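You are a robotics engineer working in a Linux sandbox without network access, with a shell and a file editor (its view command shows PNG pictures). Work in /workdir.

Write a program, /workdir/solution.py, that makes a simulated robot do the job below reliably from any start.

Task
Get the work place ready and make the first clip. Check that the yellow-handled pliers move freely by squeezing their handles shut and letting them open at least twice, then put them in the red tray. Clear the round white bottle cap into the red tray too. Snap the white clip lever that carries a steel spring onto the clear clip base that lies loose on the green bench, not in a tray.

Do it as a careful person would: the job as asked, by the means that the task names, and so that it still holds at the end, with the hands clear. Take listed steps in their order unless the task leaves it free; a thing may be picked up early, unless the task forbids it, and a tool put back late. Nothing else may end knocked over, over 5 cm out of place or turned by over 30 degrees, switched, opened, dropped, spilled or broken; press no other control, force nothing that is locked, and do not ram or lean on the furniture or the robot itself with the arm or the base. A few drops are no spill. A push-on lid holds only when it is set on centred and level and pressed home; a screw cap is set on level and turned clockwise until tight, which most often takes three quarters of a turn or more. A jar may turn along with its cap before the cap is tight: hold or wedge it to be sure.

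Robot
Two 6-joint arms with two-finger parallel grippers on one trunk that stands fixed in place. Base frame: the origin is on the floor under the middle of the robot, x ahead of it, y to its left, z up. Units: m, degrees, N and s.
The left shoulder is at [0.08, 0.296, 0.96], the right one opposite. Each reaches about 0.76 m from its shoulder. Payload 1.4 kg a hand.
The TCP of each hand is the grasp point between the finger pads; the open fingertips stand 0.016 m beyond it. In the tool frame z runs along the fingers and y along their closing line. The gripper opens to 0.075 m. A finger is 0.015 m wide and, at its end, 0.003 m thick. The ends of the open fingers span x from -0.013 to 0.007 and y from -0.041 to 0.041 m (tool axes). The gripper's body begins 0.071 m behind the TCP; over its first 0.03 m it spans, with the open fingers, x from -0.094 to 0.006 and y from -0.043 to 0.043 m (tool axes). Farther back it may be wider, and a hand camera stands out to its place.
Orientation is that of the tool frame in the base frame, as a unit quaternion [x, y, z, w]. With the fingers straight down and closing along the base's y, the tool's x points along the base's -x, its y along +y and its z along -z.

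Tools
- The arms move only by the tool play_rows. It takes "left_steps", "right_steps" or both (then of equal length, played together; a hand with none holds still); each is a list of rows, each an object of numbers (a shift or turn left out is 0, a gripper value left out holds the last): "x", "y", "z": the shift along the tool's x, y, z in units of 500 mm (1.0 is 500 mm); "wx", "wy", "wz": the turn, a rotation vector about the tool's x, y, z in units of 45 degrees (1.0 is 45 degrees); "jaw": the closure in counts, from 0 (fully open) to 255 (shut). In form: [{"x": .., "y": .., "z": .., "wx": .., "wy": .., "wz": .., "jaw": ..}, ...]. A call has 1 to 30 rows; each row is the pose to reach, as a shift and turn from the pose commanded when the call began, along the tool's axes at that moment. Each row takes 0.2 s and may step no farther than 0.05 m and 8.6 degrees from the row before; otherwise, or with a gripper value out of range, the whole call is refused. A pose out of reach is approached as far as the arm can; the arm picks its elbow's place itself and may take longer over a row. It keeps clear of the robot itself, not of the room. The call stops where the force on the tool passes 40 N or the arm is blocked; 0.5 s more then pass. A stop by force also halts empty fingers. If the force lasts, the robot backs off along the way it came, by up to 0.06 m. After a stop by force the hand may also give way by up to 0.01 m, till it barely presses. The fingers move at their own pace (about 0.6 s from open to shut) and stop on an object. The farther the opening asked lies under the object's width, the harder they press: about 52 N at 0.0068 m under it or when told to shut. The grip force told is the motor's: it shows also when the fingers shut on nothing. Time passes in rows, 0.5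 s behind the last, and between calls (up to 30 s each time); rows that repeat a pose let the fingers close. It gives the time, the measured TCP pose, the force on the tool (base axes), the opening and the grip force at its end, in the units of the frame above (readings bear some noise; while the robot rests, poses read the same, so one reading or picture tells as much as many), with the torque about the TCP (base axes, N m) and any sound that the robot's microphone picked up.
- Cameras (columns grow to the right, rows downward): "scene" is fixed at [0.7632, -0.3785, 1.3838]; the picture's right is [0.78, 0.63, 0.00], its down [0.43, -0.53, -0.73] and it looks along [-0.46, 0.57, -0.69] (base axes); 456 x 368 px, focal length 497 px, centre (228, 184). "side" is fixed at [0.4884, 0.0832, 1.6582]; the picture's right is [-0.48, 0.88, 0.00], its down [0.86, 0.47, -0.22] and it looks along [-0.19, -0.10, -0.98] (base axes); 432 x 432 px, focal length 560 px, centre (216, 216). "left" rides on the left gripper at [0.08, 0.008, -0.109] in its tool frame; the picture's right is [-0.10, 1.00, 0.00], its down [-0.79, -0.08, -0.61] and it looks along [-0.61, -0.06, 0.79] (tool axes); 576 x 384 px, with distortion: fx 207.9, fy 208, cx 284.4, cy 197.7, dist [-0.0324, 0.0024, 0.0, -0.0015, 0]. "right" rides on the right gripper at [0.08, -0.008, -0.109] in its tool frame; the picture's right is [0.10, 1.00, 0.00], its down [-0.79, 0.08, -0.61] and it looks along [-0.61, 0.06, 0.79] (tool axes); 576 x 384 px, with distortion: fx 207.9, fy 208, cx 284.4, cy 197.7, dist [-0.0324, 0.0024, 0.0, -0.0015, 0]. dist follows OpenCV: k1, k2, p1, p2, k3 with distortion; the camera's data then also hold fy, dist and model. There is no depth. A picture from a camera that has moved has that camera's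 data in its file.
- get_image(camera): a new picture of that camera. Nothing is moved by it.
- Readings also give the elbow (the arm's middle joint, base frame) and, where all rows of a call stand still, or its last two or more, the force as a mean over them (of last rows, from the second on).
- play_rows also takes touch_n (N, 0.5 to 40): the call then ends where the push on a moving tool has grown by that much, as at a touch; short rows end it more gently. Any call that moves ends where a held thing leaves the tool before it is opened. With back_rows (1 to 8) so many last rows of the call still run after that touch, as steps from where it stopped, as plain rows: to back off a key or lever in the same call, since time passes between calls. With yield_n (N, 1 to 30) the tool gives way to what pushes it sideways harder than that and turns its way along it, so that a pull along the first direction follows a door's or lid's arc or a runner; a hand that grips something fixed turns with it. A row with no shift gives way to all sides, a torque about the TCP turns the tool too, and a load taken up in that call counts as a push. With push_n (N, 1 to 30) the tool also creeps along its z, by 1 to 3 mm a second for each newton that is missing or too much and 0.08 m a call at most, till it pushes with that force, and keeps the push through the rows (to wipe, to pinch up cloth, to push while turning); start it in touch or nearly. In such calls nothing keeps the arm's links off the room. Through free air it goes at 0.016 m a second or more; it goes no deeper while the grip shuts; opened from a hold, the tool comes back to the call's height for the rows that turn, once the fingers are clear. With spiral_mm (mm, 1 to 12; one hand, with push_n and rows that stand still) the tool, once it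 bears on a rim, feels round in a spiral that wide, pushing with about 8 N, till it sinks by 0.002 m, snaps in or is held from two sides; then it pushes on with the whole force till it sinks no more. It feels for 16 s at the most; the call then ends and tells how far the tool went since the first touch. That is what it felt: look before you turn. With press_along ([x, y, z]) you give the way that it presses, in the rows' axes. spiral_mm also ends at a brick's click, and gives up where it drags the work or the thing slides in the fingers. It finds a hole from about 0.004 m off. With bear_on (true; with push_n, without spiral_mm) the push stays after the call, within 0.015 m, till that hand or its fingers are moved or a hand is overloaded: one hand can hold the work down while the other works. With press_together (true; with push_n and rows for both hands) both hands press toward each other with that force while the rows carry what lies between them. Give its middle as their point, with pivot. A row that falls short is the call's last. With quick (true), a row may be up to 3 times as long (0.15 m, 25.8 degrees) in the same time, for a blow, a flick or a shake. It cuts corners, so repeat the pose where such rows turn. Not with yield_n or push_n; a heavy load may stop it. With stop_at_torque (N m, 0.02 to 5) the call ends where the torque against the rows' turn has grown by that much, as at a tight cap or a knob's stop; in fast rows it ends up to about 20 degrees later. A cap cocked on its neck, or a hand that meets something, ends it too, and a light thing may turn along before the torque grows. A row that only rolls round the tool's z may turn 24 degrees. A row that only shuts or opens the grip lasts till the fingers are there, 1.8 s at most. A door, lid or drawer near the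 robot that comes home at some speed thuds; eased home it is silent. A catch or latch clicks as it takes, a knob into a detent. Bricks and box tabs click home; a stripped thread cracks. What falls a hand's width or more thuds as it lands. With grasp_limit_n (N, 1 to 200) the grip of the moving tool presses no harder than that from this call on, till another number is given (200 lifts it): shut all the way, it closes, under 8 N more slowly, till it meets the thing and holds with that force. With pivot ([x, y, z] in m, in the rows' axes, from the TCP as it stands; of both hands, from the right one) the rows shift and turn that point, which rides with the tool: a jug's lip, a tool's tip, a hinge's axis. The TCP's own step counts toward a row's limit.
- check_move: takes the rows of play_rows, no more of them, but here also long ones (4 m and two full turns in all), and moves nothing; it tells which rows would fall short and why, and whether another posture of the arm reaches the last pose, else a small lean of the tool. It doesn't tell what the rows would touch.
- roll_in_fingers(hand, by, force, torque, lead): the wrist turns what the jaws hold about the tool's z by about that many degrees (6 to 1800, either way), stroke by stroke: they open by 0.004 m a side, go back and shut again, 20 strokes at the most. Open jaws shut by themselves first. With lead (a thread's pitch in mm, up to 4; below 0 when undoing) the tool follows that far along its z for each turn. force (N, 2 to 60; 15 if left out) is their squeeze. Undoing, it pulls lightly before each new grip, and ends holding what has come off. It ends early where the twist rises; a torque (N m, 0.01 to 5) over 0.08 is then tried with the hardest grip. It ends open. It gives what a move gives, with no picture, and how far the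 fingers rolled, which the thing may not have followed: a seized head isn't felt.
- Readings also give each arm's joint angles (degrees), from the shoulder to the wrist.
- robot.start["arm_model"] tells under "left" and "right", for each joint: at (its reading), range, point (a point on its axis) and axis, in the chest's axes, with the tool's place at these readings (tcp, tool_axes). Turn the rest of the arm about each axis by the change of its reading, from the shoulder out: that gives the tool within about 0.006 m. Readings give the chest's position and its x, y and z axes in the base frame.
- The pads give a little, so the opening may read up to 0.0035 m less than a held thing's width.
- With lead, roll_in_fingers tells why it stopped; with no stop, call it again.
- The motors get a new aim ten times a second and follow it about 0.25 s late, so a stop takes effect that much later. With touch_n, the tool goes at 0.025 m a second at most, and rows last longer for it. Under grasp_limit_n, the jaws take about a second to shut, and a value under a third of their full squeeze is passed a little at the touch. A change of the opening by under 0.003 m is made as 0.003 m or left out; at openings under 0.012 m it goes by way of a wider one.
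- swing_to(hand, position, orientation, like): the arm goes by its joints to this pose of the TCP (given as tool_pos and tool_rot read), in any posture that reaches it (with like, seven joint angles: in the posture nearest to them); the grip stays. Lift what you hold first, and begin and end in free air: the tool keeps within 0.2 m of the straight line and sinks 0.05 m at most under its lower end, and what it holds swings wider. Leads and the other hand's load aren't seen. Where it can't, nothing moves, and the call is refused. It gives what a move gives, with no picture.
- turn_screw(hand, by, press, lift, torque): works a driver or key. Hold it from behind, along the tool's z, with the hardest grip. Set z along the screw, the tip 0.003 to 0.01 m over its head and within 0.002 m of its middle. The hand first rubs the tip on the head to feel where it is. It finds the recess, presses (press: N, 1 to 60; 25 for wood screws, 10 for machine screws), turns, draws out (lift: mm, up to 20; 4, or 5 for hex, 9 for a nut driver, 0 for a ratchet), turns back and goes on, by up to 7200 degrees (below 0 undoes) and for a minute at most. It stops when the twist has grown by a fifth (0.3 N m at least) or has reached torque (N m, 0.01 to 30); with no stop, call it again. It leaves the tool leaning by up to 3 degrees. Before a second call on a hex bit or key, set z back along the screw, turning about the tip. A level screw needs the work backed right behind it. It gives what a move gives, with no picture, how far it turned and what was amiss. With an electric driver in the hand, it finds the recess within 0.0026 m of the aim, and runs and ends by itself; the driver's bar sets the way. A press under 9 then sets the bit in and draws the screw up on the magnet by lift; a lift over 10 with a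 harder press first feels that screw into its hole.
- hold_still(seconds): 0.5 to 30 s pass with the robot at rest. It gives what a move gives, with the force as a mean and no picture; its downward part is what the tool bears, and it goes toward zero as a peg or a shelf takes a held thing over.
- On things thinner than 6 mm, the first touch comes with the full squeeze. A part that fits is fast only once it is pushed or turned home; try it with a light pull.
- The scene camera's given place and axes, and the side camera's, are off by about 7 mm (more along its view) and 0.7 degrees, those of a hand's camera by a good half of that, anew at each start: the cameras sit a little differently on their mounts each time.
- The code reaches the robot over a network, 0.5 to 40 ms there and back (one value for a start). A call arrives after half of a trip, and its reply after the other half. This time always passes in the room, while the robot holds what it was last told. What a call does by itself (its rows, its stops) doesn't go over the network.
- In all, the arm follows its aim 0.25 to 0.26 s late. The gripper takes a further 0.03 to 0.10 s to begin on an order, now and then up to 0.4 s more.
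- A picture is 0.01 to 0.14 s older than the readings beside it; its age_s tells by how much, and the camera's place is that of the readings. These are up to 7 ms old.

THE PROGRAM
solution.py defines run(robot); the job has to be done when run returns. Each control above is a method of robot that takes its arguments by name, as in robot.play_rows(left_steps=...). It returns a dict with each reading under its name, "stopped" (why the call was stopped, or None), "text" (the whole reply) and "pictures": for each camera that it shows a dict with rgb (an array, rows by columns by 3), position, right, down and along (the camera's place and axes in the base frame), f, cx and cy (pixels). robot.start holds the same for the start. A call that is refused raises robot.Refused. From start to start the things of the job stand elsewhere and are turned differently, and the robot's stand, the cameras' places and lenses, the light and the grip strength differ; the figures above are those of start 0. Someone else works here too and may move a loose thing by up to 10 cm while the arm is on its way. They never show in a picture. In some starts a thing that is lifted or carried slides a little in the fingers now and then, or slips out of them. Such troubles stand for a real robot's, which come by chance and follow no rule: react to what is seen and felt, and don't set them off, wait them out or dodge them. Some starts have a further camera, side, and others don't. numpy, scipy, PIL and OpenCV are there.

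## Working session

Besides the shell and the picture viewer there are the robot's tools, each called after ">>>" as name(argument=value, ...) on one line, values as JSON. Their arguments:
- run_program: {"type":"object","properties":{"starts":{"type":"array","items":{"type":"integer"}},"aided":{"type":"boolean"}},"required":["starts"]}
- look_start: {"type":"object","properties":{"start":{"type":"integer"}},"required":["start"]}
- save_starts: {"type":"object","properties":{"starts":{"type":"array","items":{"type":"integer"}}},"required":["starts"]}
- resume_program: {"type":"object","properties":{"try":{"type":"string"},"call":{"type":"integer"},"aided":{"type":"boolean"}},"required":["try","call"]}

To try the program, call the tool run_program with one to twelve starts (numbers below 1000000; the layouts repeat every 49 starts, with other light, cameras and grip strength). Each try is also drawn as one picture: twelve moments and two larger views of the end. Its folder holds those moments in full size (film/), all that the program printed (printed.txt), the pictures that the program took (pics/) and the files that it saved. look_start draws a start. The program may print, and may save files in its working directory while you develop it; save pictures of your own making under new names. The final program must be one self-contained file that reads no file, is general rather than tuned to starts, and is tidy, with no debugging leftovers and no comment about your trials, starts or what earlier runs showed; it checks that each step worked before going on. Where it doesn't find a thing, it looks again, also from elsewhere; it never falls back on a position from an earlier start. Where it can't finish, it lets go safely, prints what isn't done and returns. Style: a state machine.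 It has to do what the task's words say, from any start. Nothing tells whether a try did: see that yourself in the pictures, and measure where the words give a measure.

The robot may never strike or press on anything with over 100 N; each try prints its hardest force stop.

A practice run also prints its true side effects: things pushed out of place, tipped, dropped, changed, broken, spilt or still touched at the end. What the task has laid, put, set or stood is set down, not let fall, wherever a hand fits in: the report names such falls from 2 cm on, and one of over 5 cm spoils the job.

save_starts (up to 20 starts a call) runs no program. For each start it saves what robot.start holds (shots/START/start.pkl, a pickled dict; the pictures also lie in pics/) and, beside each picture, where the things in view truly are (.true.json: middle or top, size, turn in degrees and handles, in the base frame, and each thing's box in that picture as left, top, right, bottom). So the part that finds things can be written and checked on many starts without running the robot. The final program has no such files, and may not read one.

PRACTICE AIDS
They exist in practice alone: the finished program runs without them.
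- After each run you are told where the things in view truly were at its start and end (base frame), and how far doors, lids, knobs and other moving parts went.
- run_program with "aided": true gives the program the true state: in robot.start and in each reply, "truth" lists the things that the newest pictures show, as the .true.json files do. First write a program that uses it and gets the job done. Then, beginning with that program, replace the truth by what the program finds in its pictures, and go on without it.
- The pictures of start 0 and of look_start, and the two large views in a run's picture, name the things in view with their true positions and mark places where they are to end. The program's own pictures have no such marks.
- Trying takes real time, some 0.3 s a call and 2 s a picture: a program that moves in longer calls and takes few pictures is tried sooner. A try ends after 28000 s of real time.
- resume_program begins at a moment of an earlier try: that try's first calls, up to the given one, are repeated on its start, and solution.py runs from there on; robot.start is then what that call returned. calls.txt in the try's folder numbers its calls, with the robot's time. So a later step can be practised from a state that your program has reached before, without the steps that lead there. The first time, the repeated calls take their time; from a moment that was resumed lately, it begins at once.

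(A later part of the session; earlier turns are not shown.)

>>> run_program(starts=[4,8,16,19,45,28,35,44,20,13,38,27], aided=true)

```text
start 4: the program crashed; ended at 616 s after 798 calls; force stops 0; side effects: lever is still touched; picture: runs/039_start4/film.png
truly, at the start (base frame, m): pliers handle middle [0.395, 0.034, 0.755], turned to -0.0 degrees (shut 0.0, open 18.0); long-nose pliers middle [0.404, 0.058, 0.755], turned 172.0 degrees; reject tray top [0.507, -0.107, 0.754], turned -14.0 degrees; white bottle cap middle [0.54, 0.039, 0.755], turned -61.0 degrees; clear clip base middle [0.642, 0.005, 0.753], turned 54.0 degrees; sprung white clip lever middle [0.486, 0.161, 0.754], turned -135.0 degrees; red reject tray middle [0.507, -0.107, 0.764], turned -14.0 degrees; press lever middle [0.347, 0.531, 0.911], turned to -0.0 degrees (shut 0.0, open 42.0); clip thumb lever middle [0.672, 0.073, 0.758], turned to -0.0 degrees (shut 0.0, open 8.0); small blue basket middle [0.619, 0.371, 0.801], turned 151.0 degrees; spring press middle [0.352, 0.536, 0.789], turned 135.0 degrees
truly, at the end (base frame, m): pliers handle middle [0.519, -0.107, 0.771], turned to -0.0 degrees (shut 0.0, open 18.0); long-nose pliers middle [0.513, -0.133, 0.772], turned 3.0 degrees; reject tray top [0.507, -0.107, 0.754], turned -14.0 degrees; white bottle cap middle [0.487, -0.086, 0.759], turned -1.0 degrees; clear clip base middle [0.47, 0.107, 0.753], turned 13.0 degrees; steel clip spring middle [0.462, 0.105, 0.759], turned 34.0 degrees; sprung white clip lever middle [0.466, 0.108, 0.76], turned 34.0 degrees; clip thumb lever middle [0.672, 0.073, 0.758], turned to -0.0 degrees (shut 0.0, open 8.0); red reject tray middle [0.507,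 -0.107, 0.764], turned -14.0 degrees; clip thumb lever middle [0.709, 0.107, 0.758], turned to -0.0 degrees (shut 0.0, open 8.0); clip thumb lever middle [0.706, 0.039, 0.758], turned to -0.0 degrees (shut 0.0, open 8.0); yellow parts tray middle [0.723, 0.059, 0.759], turned 135.0 degrees; clip thumb lever middle [0.741, 0.075, 0.758], turned to -0.0 degrees (shut 0.0, open 8.0); clip thumb lever middle [0.736, 0.009, 0.758], turned to -0.0 degrees (shut 0.0, open 8.0); small blue basket middle [0.619, 0.371, 0.801], turned 151.0 degrees; clip thumb lever middle [0.771, 0.045, 0.758], turned to -0.0 degrees (shut 0.0, open 8.0)
truly, parts that move: pliers handle turns from 0 (shut) to 18 (open) degrees: -0 at the start, -0 to 18.5 on the way, -0 at the end; press lever turns from 0 (shut) to 42 (open) degrees: -0 at the start, -0 to -0 on the way, -0 at the end; clip thumb lever turns from 0 (shut) to 8 (open) degrees: -0 at the start, -0 to -0 on the way, -0 at the end; clip thumb lever turns from 0 (shut) to 8 (open) degrees: -0 at the start, -0 to -0 on the way, -0 at the end; clip thumb lever turns from 0 (shut) to 8 (open) degrees: -0 at the start, -0 to -0 on the way, -0 at the end; clip thumb lever turns from 0 (shut) to 8 (open) degrees: -0 at the start, -0 to -0 on the way, -0 at the end; clip thumb lever turns from 0 (shut) to 8 (open) degrees: -0 at the start, -0 to -0 on the way, -0 at the end; clip thumb lever turns from 0 (shut) to 8 (open) degrees: -0 at the start, -0 to -0 on the way, -0 at the end
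Setback in checking the pliers: the pliers is not where it was
Traceback (most recent call last):
  File "solution.py", line 1720, in run
    try: _run0(robot)
         ~~~~~^^^^^^^
  File "solution.py", line 1711, in run
    job.run()
    ~~~~~~~^^
  File "solution.py", line 1564, in run
    action()
    ~~~~~~^^
  File "solution.py", line 1619, in make_clip
    self.snapped = seating.run()
                   ~~~~~~~~~~~^^
  File "solution.py", line 1325, in run
    if any(self.dips_in() for _ in range(3)):
       ~~~^^^^^^^^^^^^^^^^^^^^^^^^^^^^^^^^^^
  File "solution.py", line 1325, in <genexpr>
    if any(self.dips_in() for _ in range(3)):
           ~~~~~~~~~~~~^^
  File "solution.py", line 1665, in new
    t=_time.process_time(); r=old(self,*a,**k); after(self,r,_time.process_time()-t,*a,**k); return r
                              ~~~^^^^^^^^^^^^^
  File "solution.py", line 1294, in dips_in
    self.line_up(self.odds.aim(), HOVER, 0.33 * MM)
    ~~~~~~~~~~~~^^^^^^^^^^^^^^^^^^^^^^^^^^^^^^^^^^^
  File "solution.py", line 1665, in new
    t=_time.process_time(); r=old(self,*a,**k); after(self,r,_time.process_time()-t,*a,**k); return r
                              ~~~^^^^^^^^^^^^^
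  File "solution.py", line 1262, in line_up
    self.see_base_end()
    ~~~~~~~~~~~~~~~~~^^
  File "solution.py", line 1240, in see_base_end
    shift = self.base_end_from(place)
  File "solution.py", line 1699, in _b
    s.last=r=_bf(s,p); return r
             ~~~^^^^^
  File "solution.py", line 1234, in base_end_from
    match = Match(self.eyes.view(self.arm.hand), BASE.parts(place), margin=10)
                  ~~~~~~~~~~~~~~^^^^^^^^^^^^^^^
  File "solution.py", line 748, in view
    view = View(name, self.robot.get_image(camera=name)["pictures"][name])
                      ~~~~~~~~~~~~~~~~~~~~^^^^^^^^^^^^^
  File "solution.py", line 1647, in f
    if time.time()-s.t0>globals().get('WALL',2100): raise RuntimeError('wall limit')
                                                    ^^^^^^^^^^^^^^^^^^^^^^^^^^^^^^^^
RuntimeError: wall limit

start 8: the program ran to its end; ended at 456 s after 442 calls; force stops 0; side effects: none; picture: runs/039_start8/film.png
truly, at the start (base frame, m): pliers handle middle [0.386, 0.028, 0.755], turned to -0.0 degrees (shut 0.0, open 18.0); long-nose pliers middle [0.383, 0.054, 0.755], turned -159.0 degrees; reject tray top [0.499, -0.189, 0.754], turned 70.0 degrees; white bottle cap middle [0.566, -0.066, 0.755], turned -48.0 degrees; clear clip base middle [0.546, 0.038, 0.753], turned 155.0 degrees; red reject tray middle [0.499, -0.189, 0.764], turned 70.0 degrees; sprung white clip lever middle [0.416, 0.161, 0.754], turned -135.0 degrees; clip thumb lever middle [0.601, 0.073, 0.758], turned to -0.0 degrees (shut 0.0, open 8.0); finished spring clip middle [0.599, 0.072, 0.757], turned -159.0 degrees; clip thumb lever middle [0.635, 0.039, 0.758], turned to -0.0 degrees (shut 0.0, open 8.0); clip thumb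 lever middle [0.666, 0.009, 0.758], turned to -0.0 degrees (shut 0.0, open 8.0); yellow parts tray middle [0.653, 0.059, 0.759], turned 135.0 degrees; clip thumb lever middle [0.638, 0.107, 0.758], turned to -0.0 degrees (shut 0.0, open 8.0); finished spring clip middle [0.636, 0.105, 0.757], turned -132.0 degrees
truly, at the end (base frame, m): pliers handle middle [0.497, -0.205, 0.772], turned to -0.0 degrees (shut 0.0, open 18.0); long-nose pliers middle [0.472, -0.197, 0.773], turned -93.0 degrees; reject tray top [0.499, -0.189, 0.754], turned 70.0 degrees; white bottle cap middle [0.525, -0.169, 0.759], turned -8.0 degrees; clear clip base middle [0.43, 0.078, 0.753], turned 119.0 degrees; small blue basket middle [0.548, 0.371, 0.801], turned 151.0 degrees; red reject tray middle [0.499, -0.189, 0.764], turned 70.0 degrees
truly, parts that move: pliers handle turns from 0 (shut) to 18 (open) degrees: -0 at the start, -0 to 18.5 on the way, -0 at the end; clip thumb lever turns from 0 (shut) to 8 (open) degrees: -0 at the start, -0 to -0 on the way, -0 at the end; clip thumb lever turns from 0 (shut) to 8 (open) degrees: -0 at the start, -0 to -0 on the way, -0 at the end; clip thumb lever turns from 0 (shut) to 8 (open) degrees: -0 at the start, -0 to -0 on the way, -0 at the end; clip thumb lever turns from 0 (shut) to 8 (open) degrees: -0 at the start, -0 to -0 on the way, -0 at the end; clip thumb lever turns from 0 (shut) to 8 (open) degrees: -0 at the start, -0 to -0 on the way, -0 at the end; clip thumb lever turns from 0 (shut) to 8 (open) degrees: -0 at the start, -0 to -0 on the way, -0 at the end; clip thumb lever turns from 0 (shut) to 8 (open) degrees: -0 at the start, -0 to -0 on the way, -0 at the end
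Setback in snapping the lever onto the base: the fingers missed the lever
Setback in snapping the lever onto the base: the fingers missed the lever
The job is done.

start 16: the program ran to its end; ended at 467 s after 541 calls; force stops 0; side effects: none; picture: runs/039_start16/film.png
truly, at the start (base frame, m): pliers handle middle [0.455, -0.024, 0.755], turned to -0.0 degrees (shut 0.0, open 18.0); long-nose pliers middle [0.476, -0.009, 0.755], turned 139.0 degrees; reject tray top [0.661, -0.177, 0.754], turned 16.0 degrees; white bottle cap middle [0.542, -0.084, 0.755], turned -39.0 degrees; clear clip base middle [0.601, 0.067, 0.753], turned -73.0 degrees; sprung white clip lever middle [0.522, 0.126, 0.754], turned -135.0 degrees; press lever middle [0.383, 0.496, 0.911], turned to -0.0 degrees (shut 0.0, open 42.0)
truly, at the end (base frame, m): pliers handle middle [0.68, -0.168, 0.773], turned to -0.0 degrees (shut 0.0, open 18.0); long-nose pliers middle [0.684, -0.194, 0.773], turned 25.0 degrees; reject tray top [0.663, -0.175, 0.754], turned 14.0 degrees; white bottle cap middle [0.651, -0.166, 0.759], turned -41.0 degrees; clear clip base middle [0.457, 0.099, 0.753], turned -148.0 degrees; press lever middle [0.383, 0.496, 0.911], turned to -0.0 degrees (shut 0.0, open 42.0); spring press middle [0.387, 0.5, 0.789], turned 135.0 degrees
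truly, parts that move: pliers handle turns from 0 (shut) to 18 (open) degrees: -0 at the start, -0 to 18.5 on the way, -0 at the end; press lever turns from 0 (shut) to 42 (open) degrees: -0 at the start, -0 to -0 on the way, -0 at the end; clip thumb lever turns from 0 (shut) to 8 (open) degrees: -0 at the start, -0 to -0 on the way, -0 at the end; clip thumb lever turns from 0 (shut) to 8 (open) degrees: -0 at the start, -0 to -0 on the way, -0 at the end; clip thumb lever turns from 0 (shut) to 8 (open) degrees: -0 at the start, -0 to -0 on the way, -0 at the end; clip thumb lever turns from 0 (shut) to 8 (open) degrees: -0 at the start, -0 to -0 on the way, -0 at the end; clip thumb lever turns from 0 (shut) to 8 (open) degrees: -0 at the start, -0 to -0 on the way, -0 at the end; clip thumb lever turns from 0 (shut) to 8 (open) degrees: -0 at the start, -0 to -0 on the way, -0 at the end
Setback in snapping the lever onto the base: the fingers missed the base
The job is done.

start 19: the program ran to its end; ended at 310 s after 258 calls; force stops 0; side effects: none; picture: runs/039_start19/film.png
truly, at the start (base frame, m): pliers handle middle [0.407, 0.108, 0.755], turned to -0.0 degrees (shut 0.0, open 18.0); long-nose pliers middle [0.407, 0.082, 0.755], turned 14.0 degrees; reject tray top [0.596, -0.086, 0.754], turned 123.0 degrees; white bottle cap middle [0.628, 0.003, 0.755], turned -43.0 degrees; clear clip base middle [0.584, 0.05, 0.753], turned 17.0 degrees; sprung white clip lever middle [0.486, 0.161, 0.754], turned -135.0 degrees; press lever middle [0.347, 0.531, 0.911], turned to -0.0 degrees (shut 0.0, open 42.0); red reject tray middle [0.596, -0.086, 0.764], turned 123.0 degrees; spring press middle [0.352, 0.536, 0.789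], turned 135.0 degrees
truly, at the end (base frame, m): pliers handle middle [0.615, -0.093, 0.772], turned to -0.0 degrees (shut 0.0, open 18.0); long-nose pliers middle [0.593, -0.106, 0.772], turned -45.0 degrees; reject tray top [0.597, -0.086, 0.754], turned 123.0 degrees; white bottle cap middle [0.602, -0.054, 0.759], turned -20.0 degrees; clear clip base middle [0.447, 0.1, 0.753], turned 59.0 degrees; press lever middle [0.347, 0.531, 0.911], turned to -0.0 degrees (shut 0.0, open 42.0); spring press middle [0.352, 0.536, 0.789], turned 135.0 degrees; small blue basket middle [0.619, 0.371, 0.801], turned 151.0 degrees; sprung white clip lever middle [0.445, 0.098, 0.754], turned 59.0 degrees; steel clip spring middle [0.442, 0.093, 0.754], turned 59.0 degrees
truly, parts that move: pliers handle turns from 0 (shut) to 18 (open) degrees: -0 at the start, -0 to 18.5 on the way, -0 at the end; press lever turns from 0 (shut) to 42 (open) degrees: -0 at the start, -0 to -0 on the way, -0 at the end; clip thumb lever turns from 0 (shut) to 8 (open) degrees: -0 at the start, -0 to -0 on the way, -0 at the end; clip thumb lever turns from 0 (shut) to 8 (open) degrees: -0 at the start, -0 to -0 on the way, -0 at the end; clip thumb lever turns from 0 (shut) to 8 (open) degrees: -0 at the start, -0 to -0 on the way, -0 at the end; clip thumb lever turns from 0 (shut) to 8 (open) degrees: -0 at the start, -0 to -0 on the way, -0 at the end; clip thumb lever turns from 0 (shut) to 8 (open) degrees: -0 at the start, -0 to -0 on the way, -0 at the end
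The job is done.

start 45: the program ran to its end; ended at 520 s after 485 calls; force stops 0; side effects: none; picture: runs/039_start45/film.png
truly, at the start (base frame, m): pliers handle middle [0.37, -0.032, 0.755], turned to -0.0 degrees (shut 0.0, open 18.0); long-nose pliers middle [0.352, -0.013, 0.755], turned -123.0 degrees; reject tray top [0.571, -0.153, 0.754], turned 132.0 degrees; white bottle cap middle [0.671, -0.091, 0.755], turned -135.0 degrees; clear clip base middle [0.5, 0.085, 0.753], turned 104.0 degrees; sprung white clip lever middle [0.451, 0.126, 0.754], turned -135.0 degrees; red reject tray middle [0.571, -0.153, 0.764], turned 132.0 degrees; press lever middle [0.312, 0.496, 0.911], turned to -0.0 degrees (shut 0.0, open 42.0); clip thumb lever middle [0.637, 0.038, 0.758], turned to -0.0 degrees (shut 0.0, open 8.0); clip thumb lever middle [0.671, 0.004, 0.758], turned to -0.0 degrees (shut 0.0, open 8.0); finished spring clip middle [0.669, 0.002, 0.757], turned -127.0 degrees; small blue basket middle [0.583, 0.336, 0.801], turned 151.0 degrees; clip thumb lever middle [0.701, -0.026, 0.758], turned to -0.0 degrees (shut 0.0, open 8.0); finished spring clip middle [0.701, -0.029, 0.757], turned -99.0 degrees
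truly, at the end (base frame, m): pliers handle middle [0.6, -0.158, 0.774], turned to -0.0 degrees (shut 0.0, open 18.0); long-nose pliers middle [0.576, -0.166, 0.771], turned -59.0 degrees; reject tray top [0.572, -0.155, 0.754], turned 132.0 degrees; white bottle cap middle [0.559, -0.162, 0.759], turned -134.0 degrees; clear clip base middle [0.431, 0.047, 0.753], turned 57.0 degrees; press lever middle [0.312, 0.496, 0.911], turned to -0.0 degrees (shut 0.0, open 42.0); small blue basket middle [0.583, 0.336, 0.801], turned 151.0 degrees; spring press middle [0.316, 0.5, 0.789], turned 135.0 degrees
truly, parts that move: pliers handle turns from 0 (shut) to 18 (open) degrees: -0 at the start, -0 to 18.5 on the way, -0 at the end; press lever turns from 0 (shut) to 42 (open) degrees: -0 at the start, -0 to -0 on the way, -0 at the end; clip thumb lever turns from 0 (shut) to 8 (open) degrees: -0 at the start, -0 to -0 on the way, -0 at the end; clip thumb lever turns from 0 (shut) to 8 (open) degrees: -0 at the start, -0 to -0 on the way, -0 at the end; clip thumb lever turns from 0 (shut) to 8 (open) degrees: -0 at the start, -0 to -0 on the way, -0 at the end; clip thumb lever turns from 0 (shut) to 8 (open) degrees: -0 at the start, -0 to -0 on the way, -0 at the end; clip thumb lever turns from 0 (shut) to 8 (open) degrees: -0 at the start, -0 to -0 on the way, -0 at the end; clip thumb lever turns from 0 (shut) to 8 (open) degrees: -0 at the start, -0 to -0 on the way, -0 at the end
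Setback in checking the pliers: the pliers is not where it was
Setback in putting the pliers in the tray: right arm: the pliers slipped out of the fingers
Setback in snapping the lever onto the base: the fingers missed the base
Setback in snapping the lever onto the base: the base is not where it was
The job is done.

start 28: the program ran to its end; ended at 427 s after 374 calls; force stops 0; side effects: none; picture: runs/039_start28/film.png
truly, at the start (base frame, m): pliers handle middle [0.432, -0.034, 0.755], turned to -0.0 degrees (shut 0.0, open 18.0); long-nose pliers middle [0.426, -0.059, 0.755], turned 2.0 degrees; reject tray top [0.609, -0.114, 0.754], turned -33.0 degrees; white bottle cap middle [0.569, 0.002, 0.755], turned -132.0 degrees; clear clip base middle [0.426, 0.148, 0.753], turned -158.0 degrees; sprung white clip lever middle [0.451, 0.126, 0.754], turned -135.0 degrees; clip thumb lever middle [0.637, 0.038, 0.758], turned to -0.0 degrees (shut 0.0, open 8.0); press lever middle [0.312, 0.496, 0.911], turned to -0.0 degrees (shut 0.0, open 42.0); red reject tray middle [0.609, -0.114, 0.764], turned -33.0 degrees; small blue basket middle [0.583, 0.336, 0.801], turned 151.0 degrees; clip thumb lever middle [0.673, 0.072, 0.758], turned to -0.0 degrees (shut 0.0, open 8.0); finished spring clip middle [0.671, 0.07, 0.757], turned -132.0 degrees; clip thumb lever middle [0.671, 0.004, 0.758], turned to -0.0 degrees (shut 0.0, open 8.0); spring press middle [0.316, 0.5, 0.789], turned 135.0 degrees; yellow parts tray middle [0.688, 0.023, 0.759], turned 135.0 degrees
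truly, at the end (base frame, m): pliers handle middle [0.635, -0.125, 0.775], turned to -0.0 degrees (shut 0.0, open 18.0); long-nose pliers middle [0.619, -0.145, 0.774], turned -24.0 degrees; reject tray top [0.61, -0.114, 0.754], turned -33.0 degrees; white bottle cap middle [0.612, -0.089, 0.759], turned -71.0 degrees; clear clip base middle [0.398, 0.15, 0.753], turned 121.0 degrees; press lever middle [0.312, 0.496, 0.911], turned to -0.0 degrees (shut 0.0, open 42.0); sprung white clip lever middle [0.4, 0.147, 0.754], turned 121.0 degrees; small blue basket middle [0.583, 0.336, 0.801], turned 151.0 degrees; steel clip spring middle [0.402, 0.143, 0.754], turned 121.0 degrees; spring press middle [0.316, 0.5, 0.789], turned 135.0 degrees
truly, parts that move: pliers handle turns from 0 (shut) to 18 (open) degrees: -0 at the start, -0 to 18.5 on the way, -0 at the end; clip thumb lever turns from 0 (shut) to 8 (open) degrees: -0 at the start, -0 to -0 on the way, -0 at the end; press lever turns from 0 (shut) to 42 (open) degrees: -0 at the start, -0 to -0 on the way, -0 at the end; clip thumb lever turns from 0 (shut) to 8 (open) degrees: -0 at the start, -0 to -0 on the way, -0 at the end; clip thumb lever turns from 0 (shut) to 8 (open) degrees: -0 at the start, -0 to -0 on the way, -0 at the end; clip thumb lever turns from 0 (shut) to 8 (open) degrees: -0 at the start, -0 to -0 on the way, -0 at the end; clip thumb lever turns from 0 (shut) to 8 (open) degrees: -0 at the start, -0 to -0 on the way, -0 at the end; clip thumb lever turns from 0 (shut) to 8 (open) degrees: -0 at the start, -0 to -0 on the way, -0 at the end
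Setback in checking the pliers: the pliers is not where it was
Setback in checking the pliers: left arm: stopped in row 3 (left hand): the held thing left the tool; the commanded pose is now the measured one
Setback in checking the pliers: the pliers is not where it was
The job is done.

start 35: the program ran to its end; ended at 332 s after 230 calls; force stops 0; side effects: none; picture: runs/039_start35/film.png
truly, at the start (base frame, m): pliers handle middle [0.449, 0.022, 0.755], turned to -0.0 degrees (shut 0.0, open 18.0); long-nose pliers middle [0.437, 0.045, 0.755], turned -138.0 degrees; reject tray top [0.462, -0.081, 0.754], turned -114.0 degrees; white bottle cap middle [0.588, 0.033, 0.755], turned -97.0 degrees; clear clip base middle [0.389, 0.202, 0.753], turned 111.0 degrees; red reject tray middle [0.462, -0.081, 0.764], turned -114.0 degrees; sprung white clip lever middle [0.451, 0.197, 0.754], turned -135.0 degrees; clip thumb lever middle [0.637, 0.109, 0.758], turned to -0.0 degrees (shut 0.0, open 8.0); small blue basket middle [0.583, 0.407, 0.801], turned 151.0 degrees; clip thumb lever middle [0.673, 0.142, 0.758], turned to -0.0 degrees (shut 0.0, open 8.0); clip thumb lever middle [0.671, 0.075, 0.758], turned to -0.0 degrees (shut 0.0, open 8.0); yellow parts tray middle [0.688, 0.094, 0.759], turned 135.0 degrees
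truly, at the end (base frame, m): pliers handle middle [0.451, -0.056, 0.773], turned to -0.0 degrees (shut 0.0, open 18.0); long-nose pliers middle [0.466, -0.077, 0.77], turned 49.0 degrees; reject tray top [0.462, -0.081, 0.754], turned -115.0 degrees; white bottle cap middle [0.47, -0.116, 0.759], turned -111.0 degrees; clear clip base middle [0.387, 0.203, 0.753], turned 111.0 degrees; sprung white clip lever middle [0.388, 0.2, 0.754], turned 109.0 degrees; steel clip spring middle [0.39, 0.195, 0.754], turned 109.0 degrees; small blue basket middle [0.583, 0.407, 0.801], turned 151.0 degrees
truly, parts that move: pliers handle turns from 0 (shut) to 18 (open) degrees: -0 at the start, -0 to 18.5 on the way, -0 at the end; clip thumb lever turns from 0 (shut) to 8 (open) degrees: -0 at the start, -0 to -0 on the way, -0 at the end; clip thumb lever turns from 0 (shut) to 8 (open) degrees: -0 at the start, -0 to -0 on the way, -0 at the end; clip thumb lever turns from 0 (shut) to 8 (open) degrees: -0 at the start, -0 to -0 on the way, -0 at the end; clip thumb lever turns from 0 (shut) to 8 (open) degrees: -0 at the start, -0 to -0 on the way, -0 at the end; clip thumb lever turns from 0 (shut) to 8 (open) degrees: -0 at the start, -0 to -0 on the way, -0 at the end; clip thumb lever turns from 0 (shut) to 8 (open) degrees: -0 at the start, -0 to -0 on the way, -0 at the end; press lever turns from 0 (shut) to 42 (open) degrees: -0 at the start, -0 to -0 on the way, -0 at the end
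Setback in putting the cap in the tray: the cap is not where it was
Setback in putting the cap in the tray: the cap is not where it was
The job is done.

start 44: the program ran to its end; ended at 340 s after 265 calls; force stops 0; side effects: none; picture: runs/039_start44/film.png
truly, at the start (base frame, m): pliers handle middle [0.375, 0.084, 0.755], turned to -0.0 degrees (shut 0.0, open 18.0); long-nose pliers middle [0.35, 0.089, 0.755], turned -87.0 degrees; reject tray top [0.409, -0.148, 0.754], turned -21.0 degrees; white bottle cap middle [0.526, 0.095, 0.755], turned 147.0 degrees; clear clip base middle [0.56, 0.021, 0.753], turned -114.0 degrees; red reject tray middle [0.409, -0.148, 0.764], turned -21.0 degrees; sprung white clip lever middle [0.558, 0.12, 0.754], turned -180.0 degrees; clip thumb lever middle [0.627, -0.073, 0.758], turned to -0.0 degrees (shut 0.0, open 8.0); clip thumb lever middle [0.627, -0.121, 0.758], turned to -0.0 degrees (shut 0.0, open 8.0); clip thumb lever middle [0.627, -0.164, 0.758], turned to -0.0 degrees (shut 0.0, open 8.0); yellow parts tray middle [0.653, -0.12, 0.759], turned 90.0 degrees
truly, at the end (base frame, m): pliers handle middle [0.392, -0.148, 0.772], turned to -0.0 degrees (shut 0.0, open 18.0); long-nose pliers middle [0.4, -0.123, 0.773], turned 177.0 degrees; reject tray top [0.409, -0.148, 0.754], turned -21.0 degrees; white bottle cap middle [0.426, -0.171, 0.759], turned 167.0 degrees; clear clip base middle [0.442, 0.099, 0.753], turned -127.0 degrees; red reject tray middle [0.409, -0.148, 0.764], turned -21.0 degrees; steel clip spring middle [0.447, 0.105, 0.755], turned -127.0 degrees; sprung white clip lever middle [0.443, 0.101, 0.754], turned -127.0 degrees
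truly, parts that move: pliers handle turns from 0 (shut) to 18 (open) degrees: -0 at the start, -0 to 18.5 on the way, -0 at the end; clip thumb lever turns from 0 (shut) to 8 (open) degrees: -0 at the start, -0 to -0 on the way, -0 at the end; clip thumb lever turns from 0 (shut) to 8 (open) degrees: -0 at the start, -0 to -0 on the way, -0 at the end; clip thumb lever turns from 0 (shut) to 8 (open) degrees: -0 at the start, -0 to -0 on the way, -0 at the end; clip thumb lever turns from 0 (shut) to 8 (open) degrees: -0 at the start, -0 to -0 on the way, -0 at the end; clip thumb lever turns from 0 (shut) to 8 (open) degrees: -0 at the start, -0 to -0 on the way, -0 at the end; clip thumb lever turns from 0 (shut) to 8 (open) degrees: -0 at the start, -0 to -0 on the way, -0 at the end; clip thumb lever turns from 0 (shut) to 8 (open) degrees: -0 at the start, -0 to -0 on the way, -0 at the end
The job is done.

start 20: the program ran to its end; ended at 330 s after 297 calls; force stops 0; side effects: none; picture: runs/039_start20/film.png
truly, at the start (base frame, m): pliers handle middle [0.331, 0.074, 0.755], turned to -0.0 degrees (shut 0.0, open 18.0); long-nose pliers middle [0.305, 0.068, 0.755], turned -63.0 degrees; reject tray top [0.503, -0.116, 0.754], turned 52.0 degrees; white bottle cap middle [0.48, 0.066, 0.755], turned -168.0 degrees; clear clip base middle [0.399, 0.138, 0.753], turned 64.0 degrees; sprung white clip lever middle [0.416, 0.161, 0.754], turned -135.0 degrees; red reject tray middle [0.503, -0.116, 0.764], turned 52.0 degrees; clip thumb lever middle [0.601, 0.073, 0.758], turned to -0.0 degrees (shut 0.0, open 8.0); small blue basket middle [0.548, 0.371, 0.801], turned 151.0 degrees; clip thumb lever middle [0.638,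 0.107, 0.758], turned to -0.0 degrees (shut 0.0, open 8.0); clip thumb lever middle [0.635, 0.039, 0.758], turned to -0.0 degrees (shut 0.0, open 8.0); yellow parts tray middle [0.653, 0.059, 0.759], turned 135.0 degrees; clip thumb lever middle [0.67, 0.075, 0.758], turned to -0.0 degrees (shut 0.0, open 8.0); spring press middle [0.281, 0.536, 0.789], turned 135.0 degrees; clip thumb lever middle [0.666, 0.009, 0.758], turned to -0.0 degrees (shut 0.0, open 8.0)
truly, at the end (base frame, m): pliers handle middle [0.497, -0.131, 0.772], turned to -0.0 degrees (shut 0.0, open 18.0); long-nose pliers middle [0.475, -0.117, 0.773], turned -108.0 degrees; reject tray top [0.503, -0.116, 0.754], turned 52.0 degrees; white bottle cap middle [0.531, -0.105, 0.759], turned -172.0 degrees; clear clip base middle [0.374, 0.124, 0.753], turned 60.0 degrees; press lever middle [0.277, 0.531, 0.911], turned to -0.0 degrees (shut 0.0, open 42.0); small blue basket middle [0.548, 0.371, 0.801], turned 151.0 degrees; sprung white clip lever middle [0.373, 0.122, 0.754], turned 61.0 degrees; steel clip spring middle [0.371, 0.117, 0.754], turned 61.0 degrees; spring press middle [0.281, 0.536, 0.789], turned 135.0 degrees
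truly, parts that move: pliers handle turns from 0 (shut) to 18 (open) degrees: -0 at the start, -0 to 18.5 on the way, -0 at the end; clip thumb lever turns from 0 (shut) to 8 (open) degrees: -0 at the start, -0 to -0 on the way, -0 at the end; clip thumb lever turns from 0 (shut) to 8 (open) degrees: -0 at the start, -0 to -0 on the way, -0 at the end; clip thumb lever turns from 0 (shut) to 8 (open) degrees: -0 at the start, -0 to -0 on the way, -0 at the end; clip thumb lever turns from 0 (shut) to 8 (open) degrees: -0 at the start, -0 to -0 on the way, -0 at the end; clip thumb lever turns from 0 (shut) to 8 (open) degrees: -0 at the start, -0 to -0 on the way, -0 at the end; clip thumb lever turns from 0 (shut) to 8 (open) degrees: -0 at the start, -0 to -0 on the way, -0 at the end; press lever turns from 0 (shut) to 42 (open) degrees: -0 at the start, -0 to -0 on the way, -0 at the end
The job is done.

start 13: the program crashed; ended at 614 s after 679 calls; force stops 0; side effects: base tipped; base was pushed out of place; base was dropped, not set down; picture: runs/039_start13/film.png
truly, at the start (base frame, m): pliers handle middle [0.461, 0.03, 0.755], turned to -0.0 degrees (shut 0.0, open 18.0); long-nose pliers middle [0.436, 0.023, 0.755], turned -61.0 degrees; reject tray top [0.513, -0.103, 0.754], turned -127.0 degrees; white bottle cap middle [0.575, 0.036, 0.755], turned 6.0 degrees; clear clip base middle [0.557, 0.103, 0.753], turned 79.0 degrees; red reject tray middle [0.513, -0.103, 0.764], turned -127.0 degrees; sprung white clip lever middle [0.522, 0.126, 0.754], turned -135.0 degrees; press lever middle [0.383, 0.496, 0.911], turned to -0.0 degrees (shut 0.0, open 42.0); spring press middle [0.387, 0.5, 0.789], turned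 135.0 degrees; small blue basket middle [0.654, 0.336, 0.801], turned 151.0 degrees
truly, at the end (base frame, m): pliers handle middle [0.51, -0.114, 0.77], turned to -0.0 degrees (shut 0.0, open 18.0); long-nose pliers middle [0.488, -0.101, 0.772], turned -106.0 degrees; reject tray top [0.513, -0.102, 0.754], turned -127.0 degrees; white bottle cap middle [0.537, -0.092, 0.759], turned -30.0 degrees; clear clip base middle [0.46, 0.15, 0.752], turned -109.0 degrees; steel clip spring middle [0.401, 0.143, 0.753], turned 90.0 degrees; sprung white clip lever middle [0.401, 0.148, 0.751], turned 90.0 degrees; red reject tray middle [0.513, -0.102, 0.764], turned -127.0 degrees; small blue basket middle [0.655, 0.336, 0.801], turned 151.0 degrees; clip thumb lever middle [0.707, 0.038, 0.758], turned to -0.0 degrees (shut 0.0, open 8.0); spring press middle [0.387, 0.5, 0.789], turned 135.0 degrees; finished spring clip middle [0.742, 0.07, 0.757], turned -132.0 degrees; clip thumb lever middle [0.744, 0.072, 0.758], turned to -0.0 degrees (shut 0.0, open 8.0); clip thumb lever middle [0.741, 0.004, 0.758], turned to -0.0 degrees (shut 0.0, open 8.0); press lever middle [0.383, 0.496, 0.911], turned to -0.0 degrees (shut 0.0, open 42.0); yellow parts tray middle [0.759, 0.023, 0.759], turned 135.0 degrees
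truly, parts that move: pliers handle turns from 0 (shut) to 18 (open) degrees: -0 at the start, -0 to 18.5 on the way, -0 at the end; press lever turns from 0 (shut) to 42 (open) degrees: -0 at the start, -0 to -0 on the way, -0 at the end; clip thumb lever turns from 0 (shut) to 8 (open) degrees: -0 at the start, -0 to -0 on the way, -0 at the end; clip thumb lever turns from 0 (shut) to 8 (open) degrees: -0 at the start, -0 to -0 on the way, -0 at the end; clip thumb lever turns from 0 (shut) to 8 (open) degrees: -0 at the start, -0 to -0 on the way, -0 at the end; clip thumb lever turns from 0 (shut) to 8 (open) degrees: -0 at the start, -0 to -0 on the way, -0 at the end; clip thumb lever turns from 0 (shut) to 8 (open) degrees: -0 at the start, -0 to -0 on the way, -0 at the end
lever did not snap onto the base
Setback in snapping the lever onto the base: the base is not where it was
Traceback (most recent call last):
  File "solution.py", line 1720, in run
    try: _run0(robot)
         ~~~~~^^^^^^^
  File "solution.py", line 1711, in run
    job.run()
    ~~~~~~~^^
  File "solution.py", line 1564, in run
    action()
    ~~~~~~^^
  File "solution.py", line 1614, in make_clip
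    self.choose(BASE, [Option(PLENTY, option.hand, SEAT_GRASP)])
    ~~~~~~~~~~~^^^^^^^^^^^^^^^^^^^^^^^^^^^^^^^^^^^^^^^^^^^^^^^^^
  File "solution.py", line 1665, in new
    t=_time.process_time(); r=old(self,*a,**k); after(self,r,_time.process_time()-t,*a,**k); return r
                              ~~~^^^^^^^^^^^^^
  File "solution.py", line 1497, in choose
    self.carry(kind, relay, kind)
    ~~~~~~~~~~^^^^^^^^^^^^^^^^^^^
  File "solution.py", line 1484, in carry
    arm = self.take(kind, option)
  File "solution.py", line 1665, in new
    t=_time.process_time(); r=old(self,*a,**k); after(self,r,_time.process_time()-t,*a,**k); return r
                              ~~~^^^^^^^^^^^^^
  File "solution.py", line 1436, in take
    arm, grasp = self.reach(kind, option), option.grasp
                 ~~~~~~~~~~^^^^^^^^^^^^^^
  File "solution.py", line 1665, in new
    t=_time.process_time(); r=old(self,*a,**k); after(self,r,_time.process_time()-t,*a,**k); return r
                              ~~~^^^^^^^^^^^^^
  File "solution.py", line 1419, in reach
    self.travel(arm, tool(LOOK_HEIGHT), gap=FULL_GAP)
    ~~~~~~~~~~~^^^^^^^^^^^^^^^^^^^^^^^^^^^^^^^^^^^^^^
  File "solution.py", line 1408, in travel
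    arm.follow(arm.line(arm.tool, route[0]) + level + arm.line(route[-1], goal), pace=0.025, **options)
    ~~~~~~~~~~^^^^^^^^^^^^^^^^^^^^^^^^^^^^^^^^^^^^^^^^^^^^^^^^^^^^^^^^^^^^^^^^^^^^^^^^^^^^^^^^^^^^^^^^^
  File "solution.py", line 903, in follow
    self.play(path, **options)
    ~~~~~~~~~^^^^^^^^^^^^^^^^^
  File "solution.py", line 884, in play
    reply = self.robot.play_rows(**{self.hand + "_steps": rows}, **options)
  File "solution.py", line 1647, in f
    if time.time()-s.t0>globals().get('WALL',2100): raise RuntimeError('wall limit')
                                                    ^^^^^^^^^^^^^^^^^^^^^^^^^^^^^^^^
RuntimeError: wall limit

start 38: the program ran to its end; ended at 386 s after 359 calls; force stops 0; side effects: none; picture: runs/039_start38/film.png
truly, at the start (base frame, m): pliers handle middle [0.313, 0.039, 0.755], turned to -0.0 degrees (shut 0.0, open 18.0); long-nose pliers middle [0.294, 0.021, 0.755], turned -32.0 degrees; reject tray top [0.466, -0.11, 0.754], turned 104.0 degrees; white bottle cap middle [0.416, 0.03, 0.755], turned 31.0 degrees; clear clip base middle [0.509, 0.022, 0.753], turned 90.0 degrees; sprung white clip lever middle [0.416, 0.161, 0.754], turned -135.0 degrees; red reject tray middle [0.466, -0.11, 0.764], turned 104.0 degrees; small blue basket middle [0.548, 0.371, 0.801], turned 151.0 degrees; press lever middle [0.277, 0.531, 0.911], turned to -0.0 degrees (shut 0.0, open 42.0); clip thumb lever middle [0.601, 0.073, 0.758], turned to -0.0 degrees (shut 0.0, open 8.0); clip thumb lever middle [0.638, 0.107, 0.758], turned to -0.0 degrees (shut 0.0, open 8.0); spring press middle [0.281, 0.536, 0.789], turned 135.0 degrees; clip thumb lever middle [0.635, 0.039, 0.758], turned to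 -0.0 degrees (shut 0.0, open 8.0); yellow parts tray middle [0.653, 0.059, 0.759], turned 135.0 degrees; clip thumb lever middle [0.67, 0.075, 0.758], turned to -0.0 degrees (shut 0.0, open 8.0); clip thumb lever middle [0.666, 0.009, 0.758], turned to -0.0 degrees (shut 0.0, open 8.0)
truly, at the end (base frame, m): pliers handle middle [0.458, -0.099, 0.771], turned to -0.0 degrees (shut 0.0, open 18.0); long-nose pliers middle [0.483, -0.093, 0.772], turned 119.0 degrees; reject tray top [0.466, -0.109, 0.754], turned 104.0 degrees; white bottle cap middle [0.458, -0.13, 0.759], turned -30.0 degrees; clear clip base middle [0.428, 0.049, 0.753], turned 68.0 degrees; press lever middle [0.277, 0.531, 0.911], turned to -0.0 degrees (shut 0.0, open 42.0); small blue basket middle [0.548, 0.371, 0.801], turned 151.0 degrees; spring press middle [0.281, 0.536, 0.789], turned 135.0 degrees; red reject tray middle [0.466, -0.109, 0.764], turned 104.0 degrees
truly, parts that move: pliers handle turns from 0 (shut) to 18 (open) degrees: -0 at the start, -0 to 18.5 on the way, -0 at the end; press lever turns from 0 (shut) to 42 (open) degrees: -0 at the start, -0 to -0 on the way, -0 at the end; clip thumb lever turns from 0 (shut) to 8 (open) degrees: -0 at the start, -0 to -0 on the way, -0 at the end; clip thumb lever turns from 0 (shut) to 8 (open) degrees: -0 at the start, -0 to -0 on the way, -0 at the end; clip thumb lever turns from 0 (shut) to 8 (open) degrees: -0 at the start, -0 to -0 on the way, -0 at the end; clip thumb lever turns from 0 (shut) to 8 (open) degrees: -0 at the start, -0 to -0 on the way, -0 at the end; clip thumb lever turns from 0 (shut) to 8 (open) degrees: -0 at the start, -0 to -0 on the way, -0 at the end; clip thumb lever turns from 0 (shut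) to 8 (open) degrees: -0 at the start, -0 to -0 on the way, -0 at the end
Setback in putting the pliers in the tray: the pliers is not where it was
The job is done.

start 27: the program ran to its end; ended at 379 s after 349 calls; force stops 0; side effects: none; picture: runs/039_start27/film.png
truly, at the start (base frame, m): pliers handle middle [0.39, -0.014, 0.755], turned to -0.0 degrees (shut 0.0, open 18.0); long-nose pliers middle [0.374, -0.035, 0.755], turned -24.0 degrees; reject tray top [0.617, -0.106, 0.754], turned -134.0 degrees; white bottle cap middle [0.484, -0.092, 0.755], turned 94.0 degrees; clear clip base middle [0.397, 0.134, 0.753], turned -136.0 degrees; sprung white clip lever middle [0.451, 0.126, 0.754], turned -135.0 degrees; red reject tray middle [0.617, -0.106, 0.764], turned -134.0 degrees; clip thumb lever middle [0.637, 0.038, 0.758], turned to -0.0 degrees (shut 0.0, open 8.0); small blue basket middle [0.583, 0.336, 0.801], turned 151.0 degrees; press lever middle [0.312, 0.496, 0.911], turned to -0.0 degrees (shut 0.0, open 42.0); clip thumb lever middle [0.673, 0.072, 0.758], turned to -0.0 degrees (shut 0.0, open 8.0); clip thumb lever middle [0.671, 0.004, 0.758], turned to -0.0 degrees (shut 0.0, open 8.0); spring press middle [0.316, 0.5, 0.789], turned 135.0 degrees; yellow parts tray middle [0.688, 0.023, 0.759], turned 135.0 degrees; clip thumb lever middle [0.705, 0.04, 0.758], turned to -0.0 degrees (shut 0.0, open 8.0)
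truly, at the end (base frame, m): pliers handle middle [0.629, -0.09, 0.773], turned to -0.0 degrees (shut 0.0, open 18.0); long-nose pliers middle [0.646, -0.109, 0.773], turned 56.0 degrees; reject tray top [0.617, -0.104, 0.754], turned -135.0 degrees; white bottle cap middle [0.607, -0.091, 0.759], turned 134.0 degrees; clear clip base middle [0.386, 0.125, 0.753], turned 56.0 degrees; press lever middle [0.312, 0.496, 0.911], turned to -0.0 degrees (shut 0.0, open 42.0); small blue basket middle [0.584, 0.335, 0.801], turned 150.0 degrees; spring press middle [0.316, 0.5, 0.789], turned 135.0 degrees; sprung white clip lever middle [0.384, 0.123, 0.754], turned 56.0 degrees; steel clip spring middle [0.381, 0.118, 0.754], turned 56.0 degrees
truly, parts that move: pliers handle turns from 0 (shut) to 18 (open) degrees: -0 at the start, -0 to 18.5 on the way, -0 at the end; clip thumb lever turns from 0 (shut) to 8 (open) degrees: -0 at the start, -0 to -0 on the way, -0 at the end; press lever turns from 0 (shut) to 42 (open) degrees: -0 at the start, -0 to -0 on the way, -0 at the end; clip thumb lever turns from 0 (shut) to 8 (open) degrees: -0 at the start, -0 to -0 on the way, -0 at the end; clip thumb lever turns from 0 (shut) to 8 (open) degrees: -0 at the start, -0 to -0 on the way, -0 at the end; clip thumb lever turns from 0 (shut) to 8 (open) degrees: -0 at the start, -0 to -0 on the way, -0 at the end; clip thumb lever turns from 0 (shut) to 8 (open) degrees: -0 at the start, -0 to -0 on the way, -0 at the end; clip thumb lever turns from 0 (shut) to 8 (open) degrees: -0 at the start, -0 to -0 on the way, -0 at the end
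Setback in snapping the lever onto the base: row 1 steps farther than a row can; nothing moved
The job is done.
```

```bash
cd /workdir && cp -r src old/src6 && ls && wc -l src/*.py dev/*.py && ls runs | tail -30
```

```text
dev
old
pics
runs
shots
solution.py
src
start0
   121 src/a_kin.py
   225 src/b_fit.py
   230 src/c_things.py
   251 src/d_map.py
   135 src/e_arm.py
   208 src/f_room.py
   157 src/g_clip.py
   308 src/h_job.py
    37 dev/clip0.py
    29 dev/close.py
    18 dev/crops.py
    55 dev/dbg.py
    14 dev/det1.py
    21 dev/det2.py
     9 dev/det3.py
    17 dev/det4.py
    16 dev/e1.py
    20 dev/e2.py
    17 dev/e3.py
    17 dev/e4.py
    28 dev/e5.py
    21 dev/ekf1.py
    24 dev/err0.py
    70 dev/err1.py
    14 dev/fing.py
    58 dev/fing2.py
    35 dev/fing3.py
    44 dev/fing4.py
    12 dev/fr2.py
    18 dev/fric.py
    23 dev/kin_fit.py
    75 dev/lib0.py
    23 dev/load.py
    31 dev/mkseat.py
    17 dev/mkset.py
    11 dev/mont.py
     1 dev/o.py
    17 dev/pl.py
     4 dev/plan1.py
    41 dev/plan2.py
     9 dev/quiet.py
    17 dev/r1.py
    23 dev/r2.py
    15 dev/reach.py
    24 dev/rec.py
   114 dev/replay.py
    22 dev/s1.py
    36 dev/s10.py
    20 dev/s11.py
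    14 dev/s2.py
     8 dev/s3.py
    52 dev/s4.py
    14 dev/s5.py
    12 dev/s6.py
    32 dev/s7.py
    30 dev/s8.py
    31 dev/s9.py
    29 dev/seat.py
    13 dev/seatlib.py
    30 dev/shape2.py
    38 dev/shape3.py
    61 dev/shape4.py
    45 dev/shape_opt.py
    14 dev/show.py
    25 dev/st1.py
    25 dev/st2.py
     9 dev/st3.py
    10 dev/st4.py
    45 dev/st5.py
     8 dev/st6.py
     2 dev/sub.py
    19 dev/summ.py
    19 dev/sysid.py
     8 dev/t.py
    11 dev/t1.py
     5 dev/t2.py
     2 dev/t3.py
     8 dev/why.py
  3371 total
037_start14
037_start4
037_start5
037_start6
037_start7
037_start8
038_start16
038_start18
038_start19
038_start20
038_start28
038_start30
038_start31
038_start35
038_start4
038_start44
038_start45
038_start8
039_start13
039_start16
039_start19
039_start20
039_start27
039_start28
039_start35
039_start38
039_start4
039_start44
039_start45
039_start8
```

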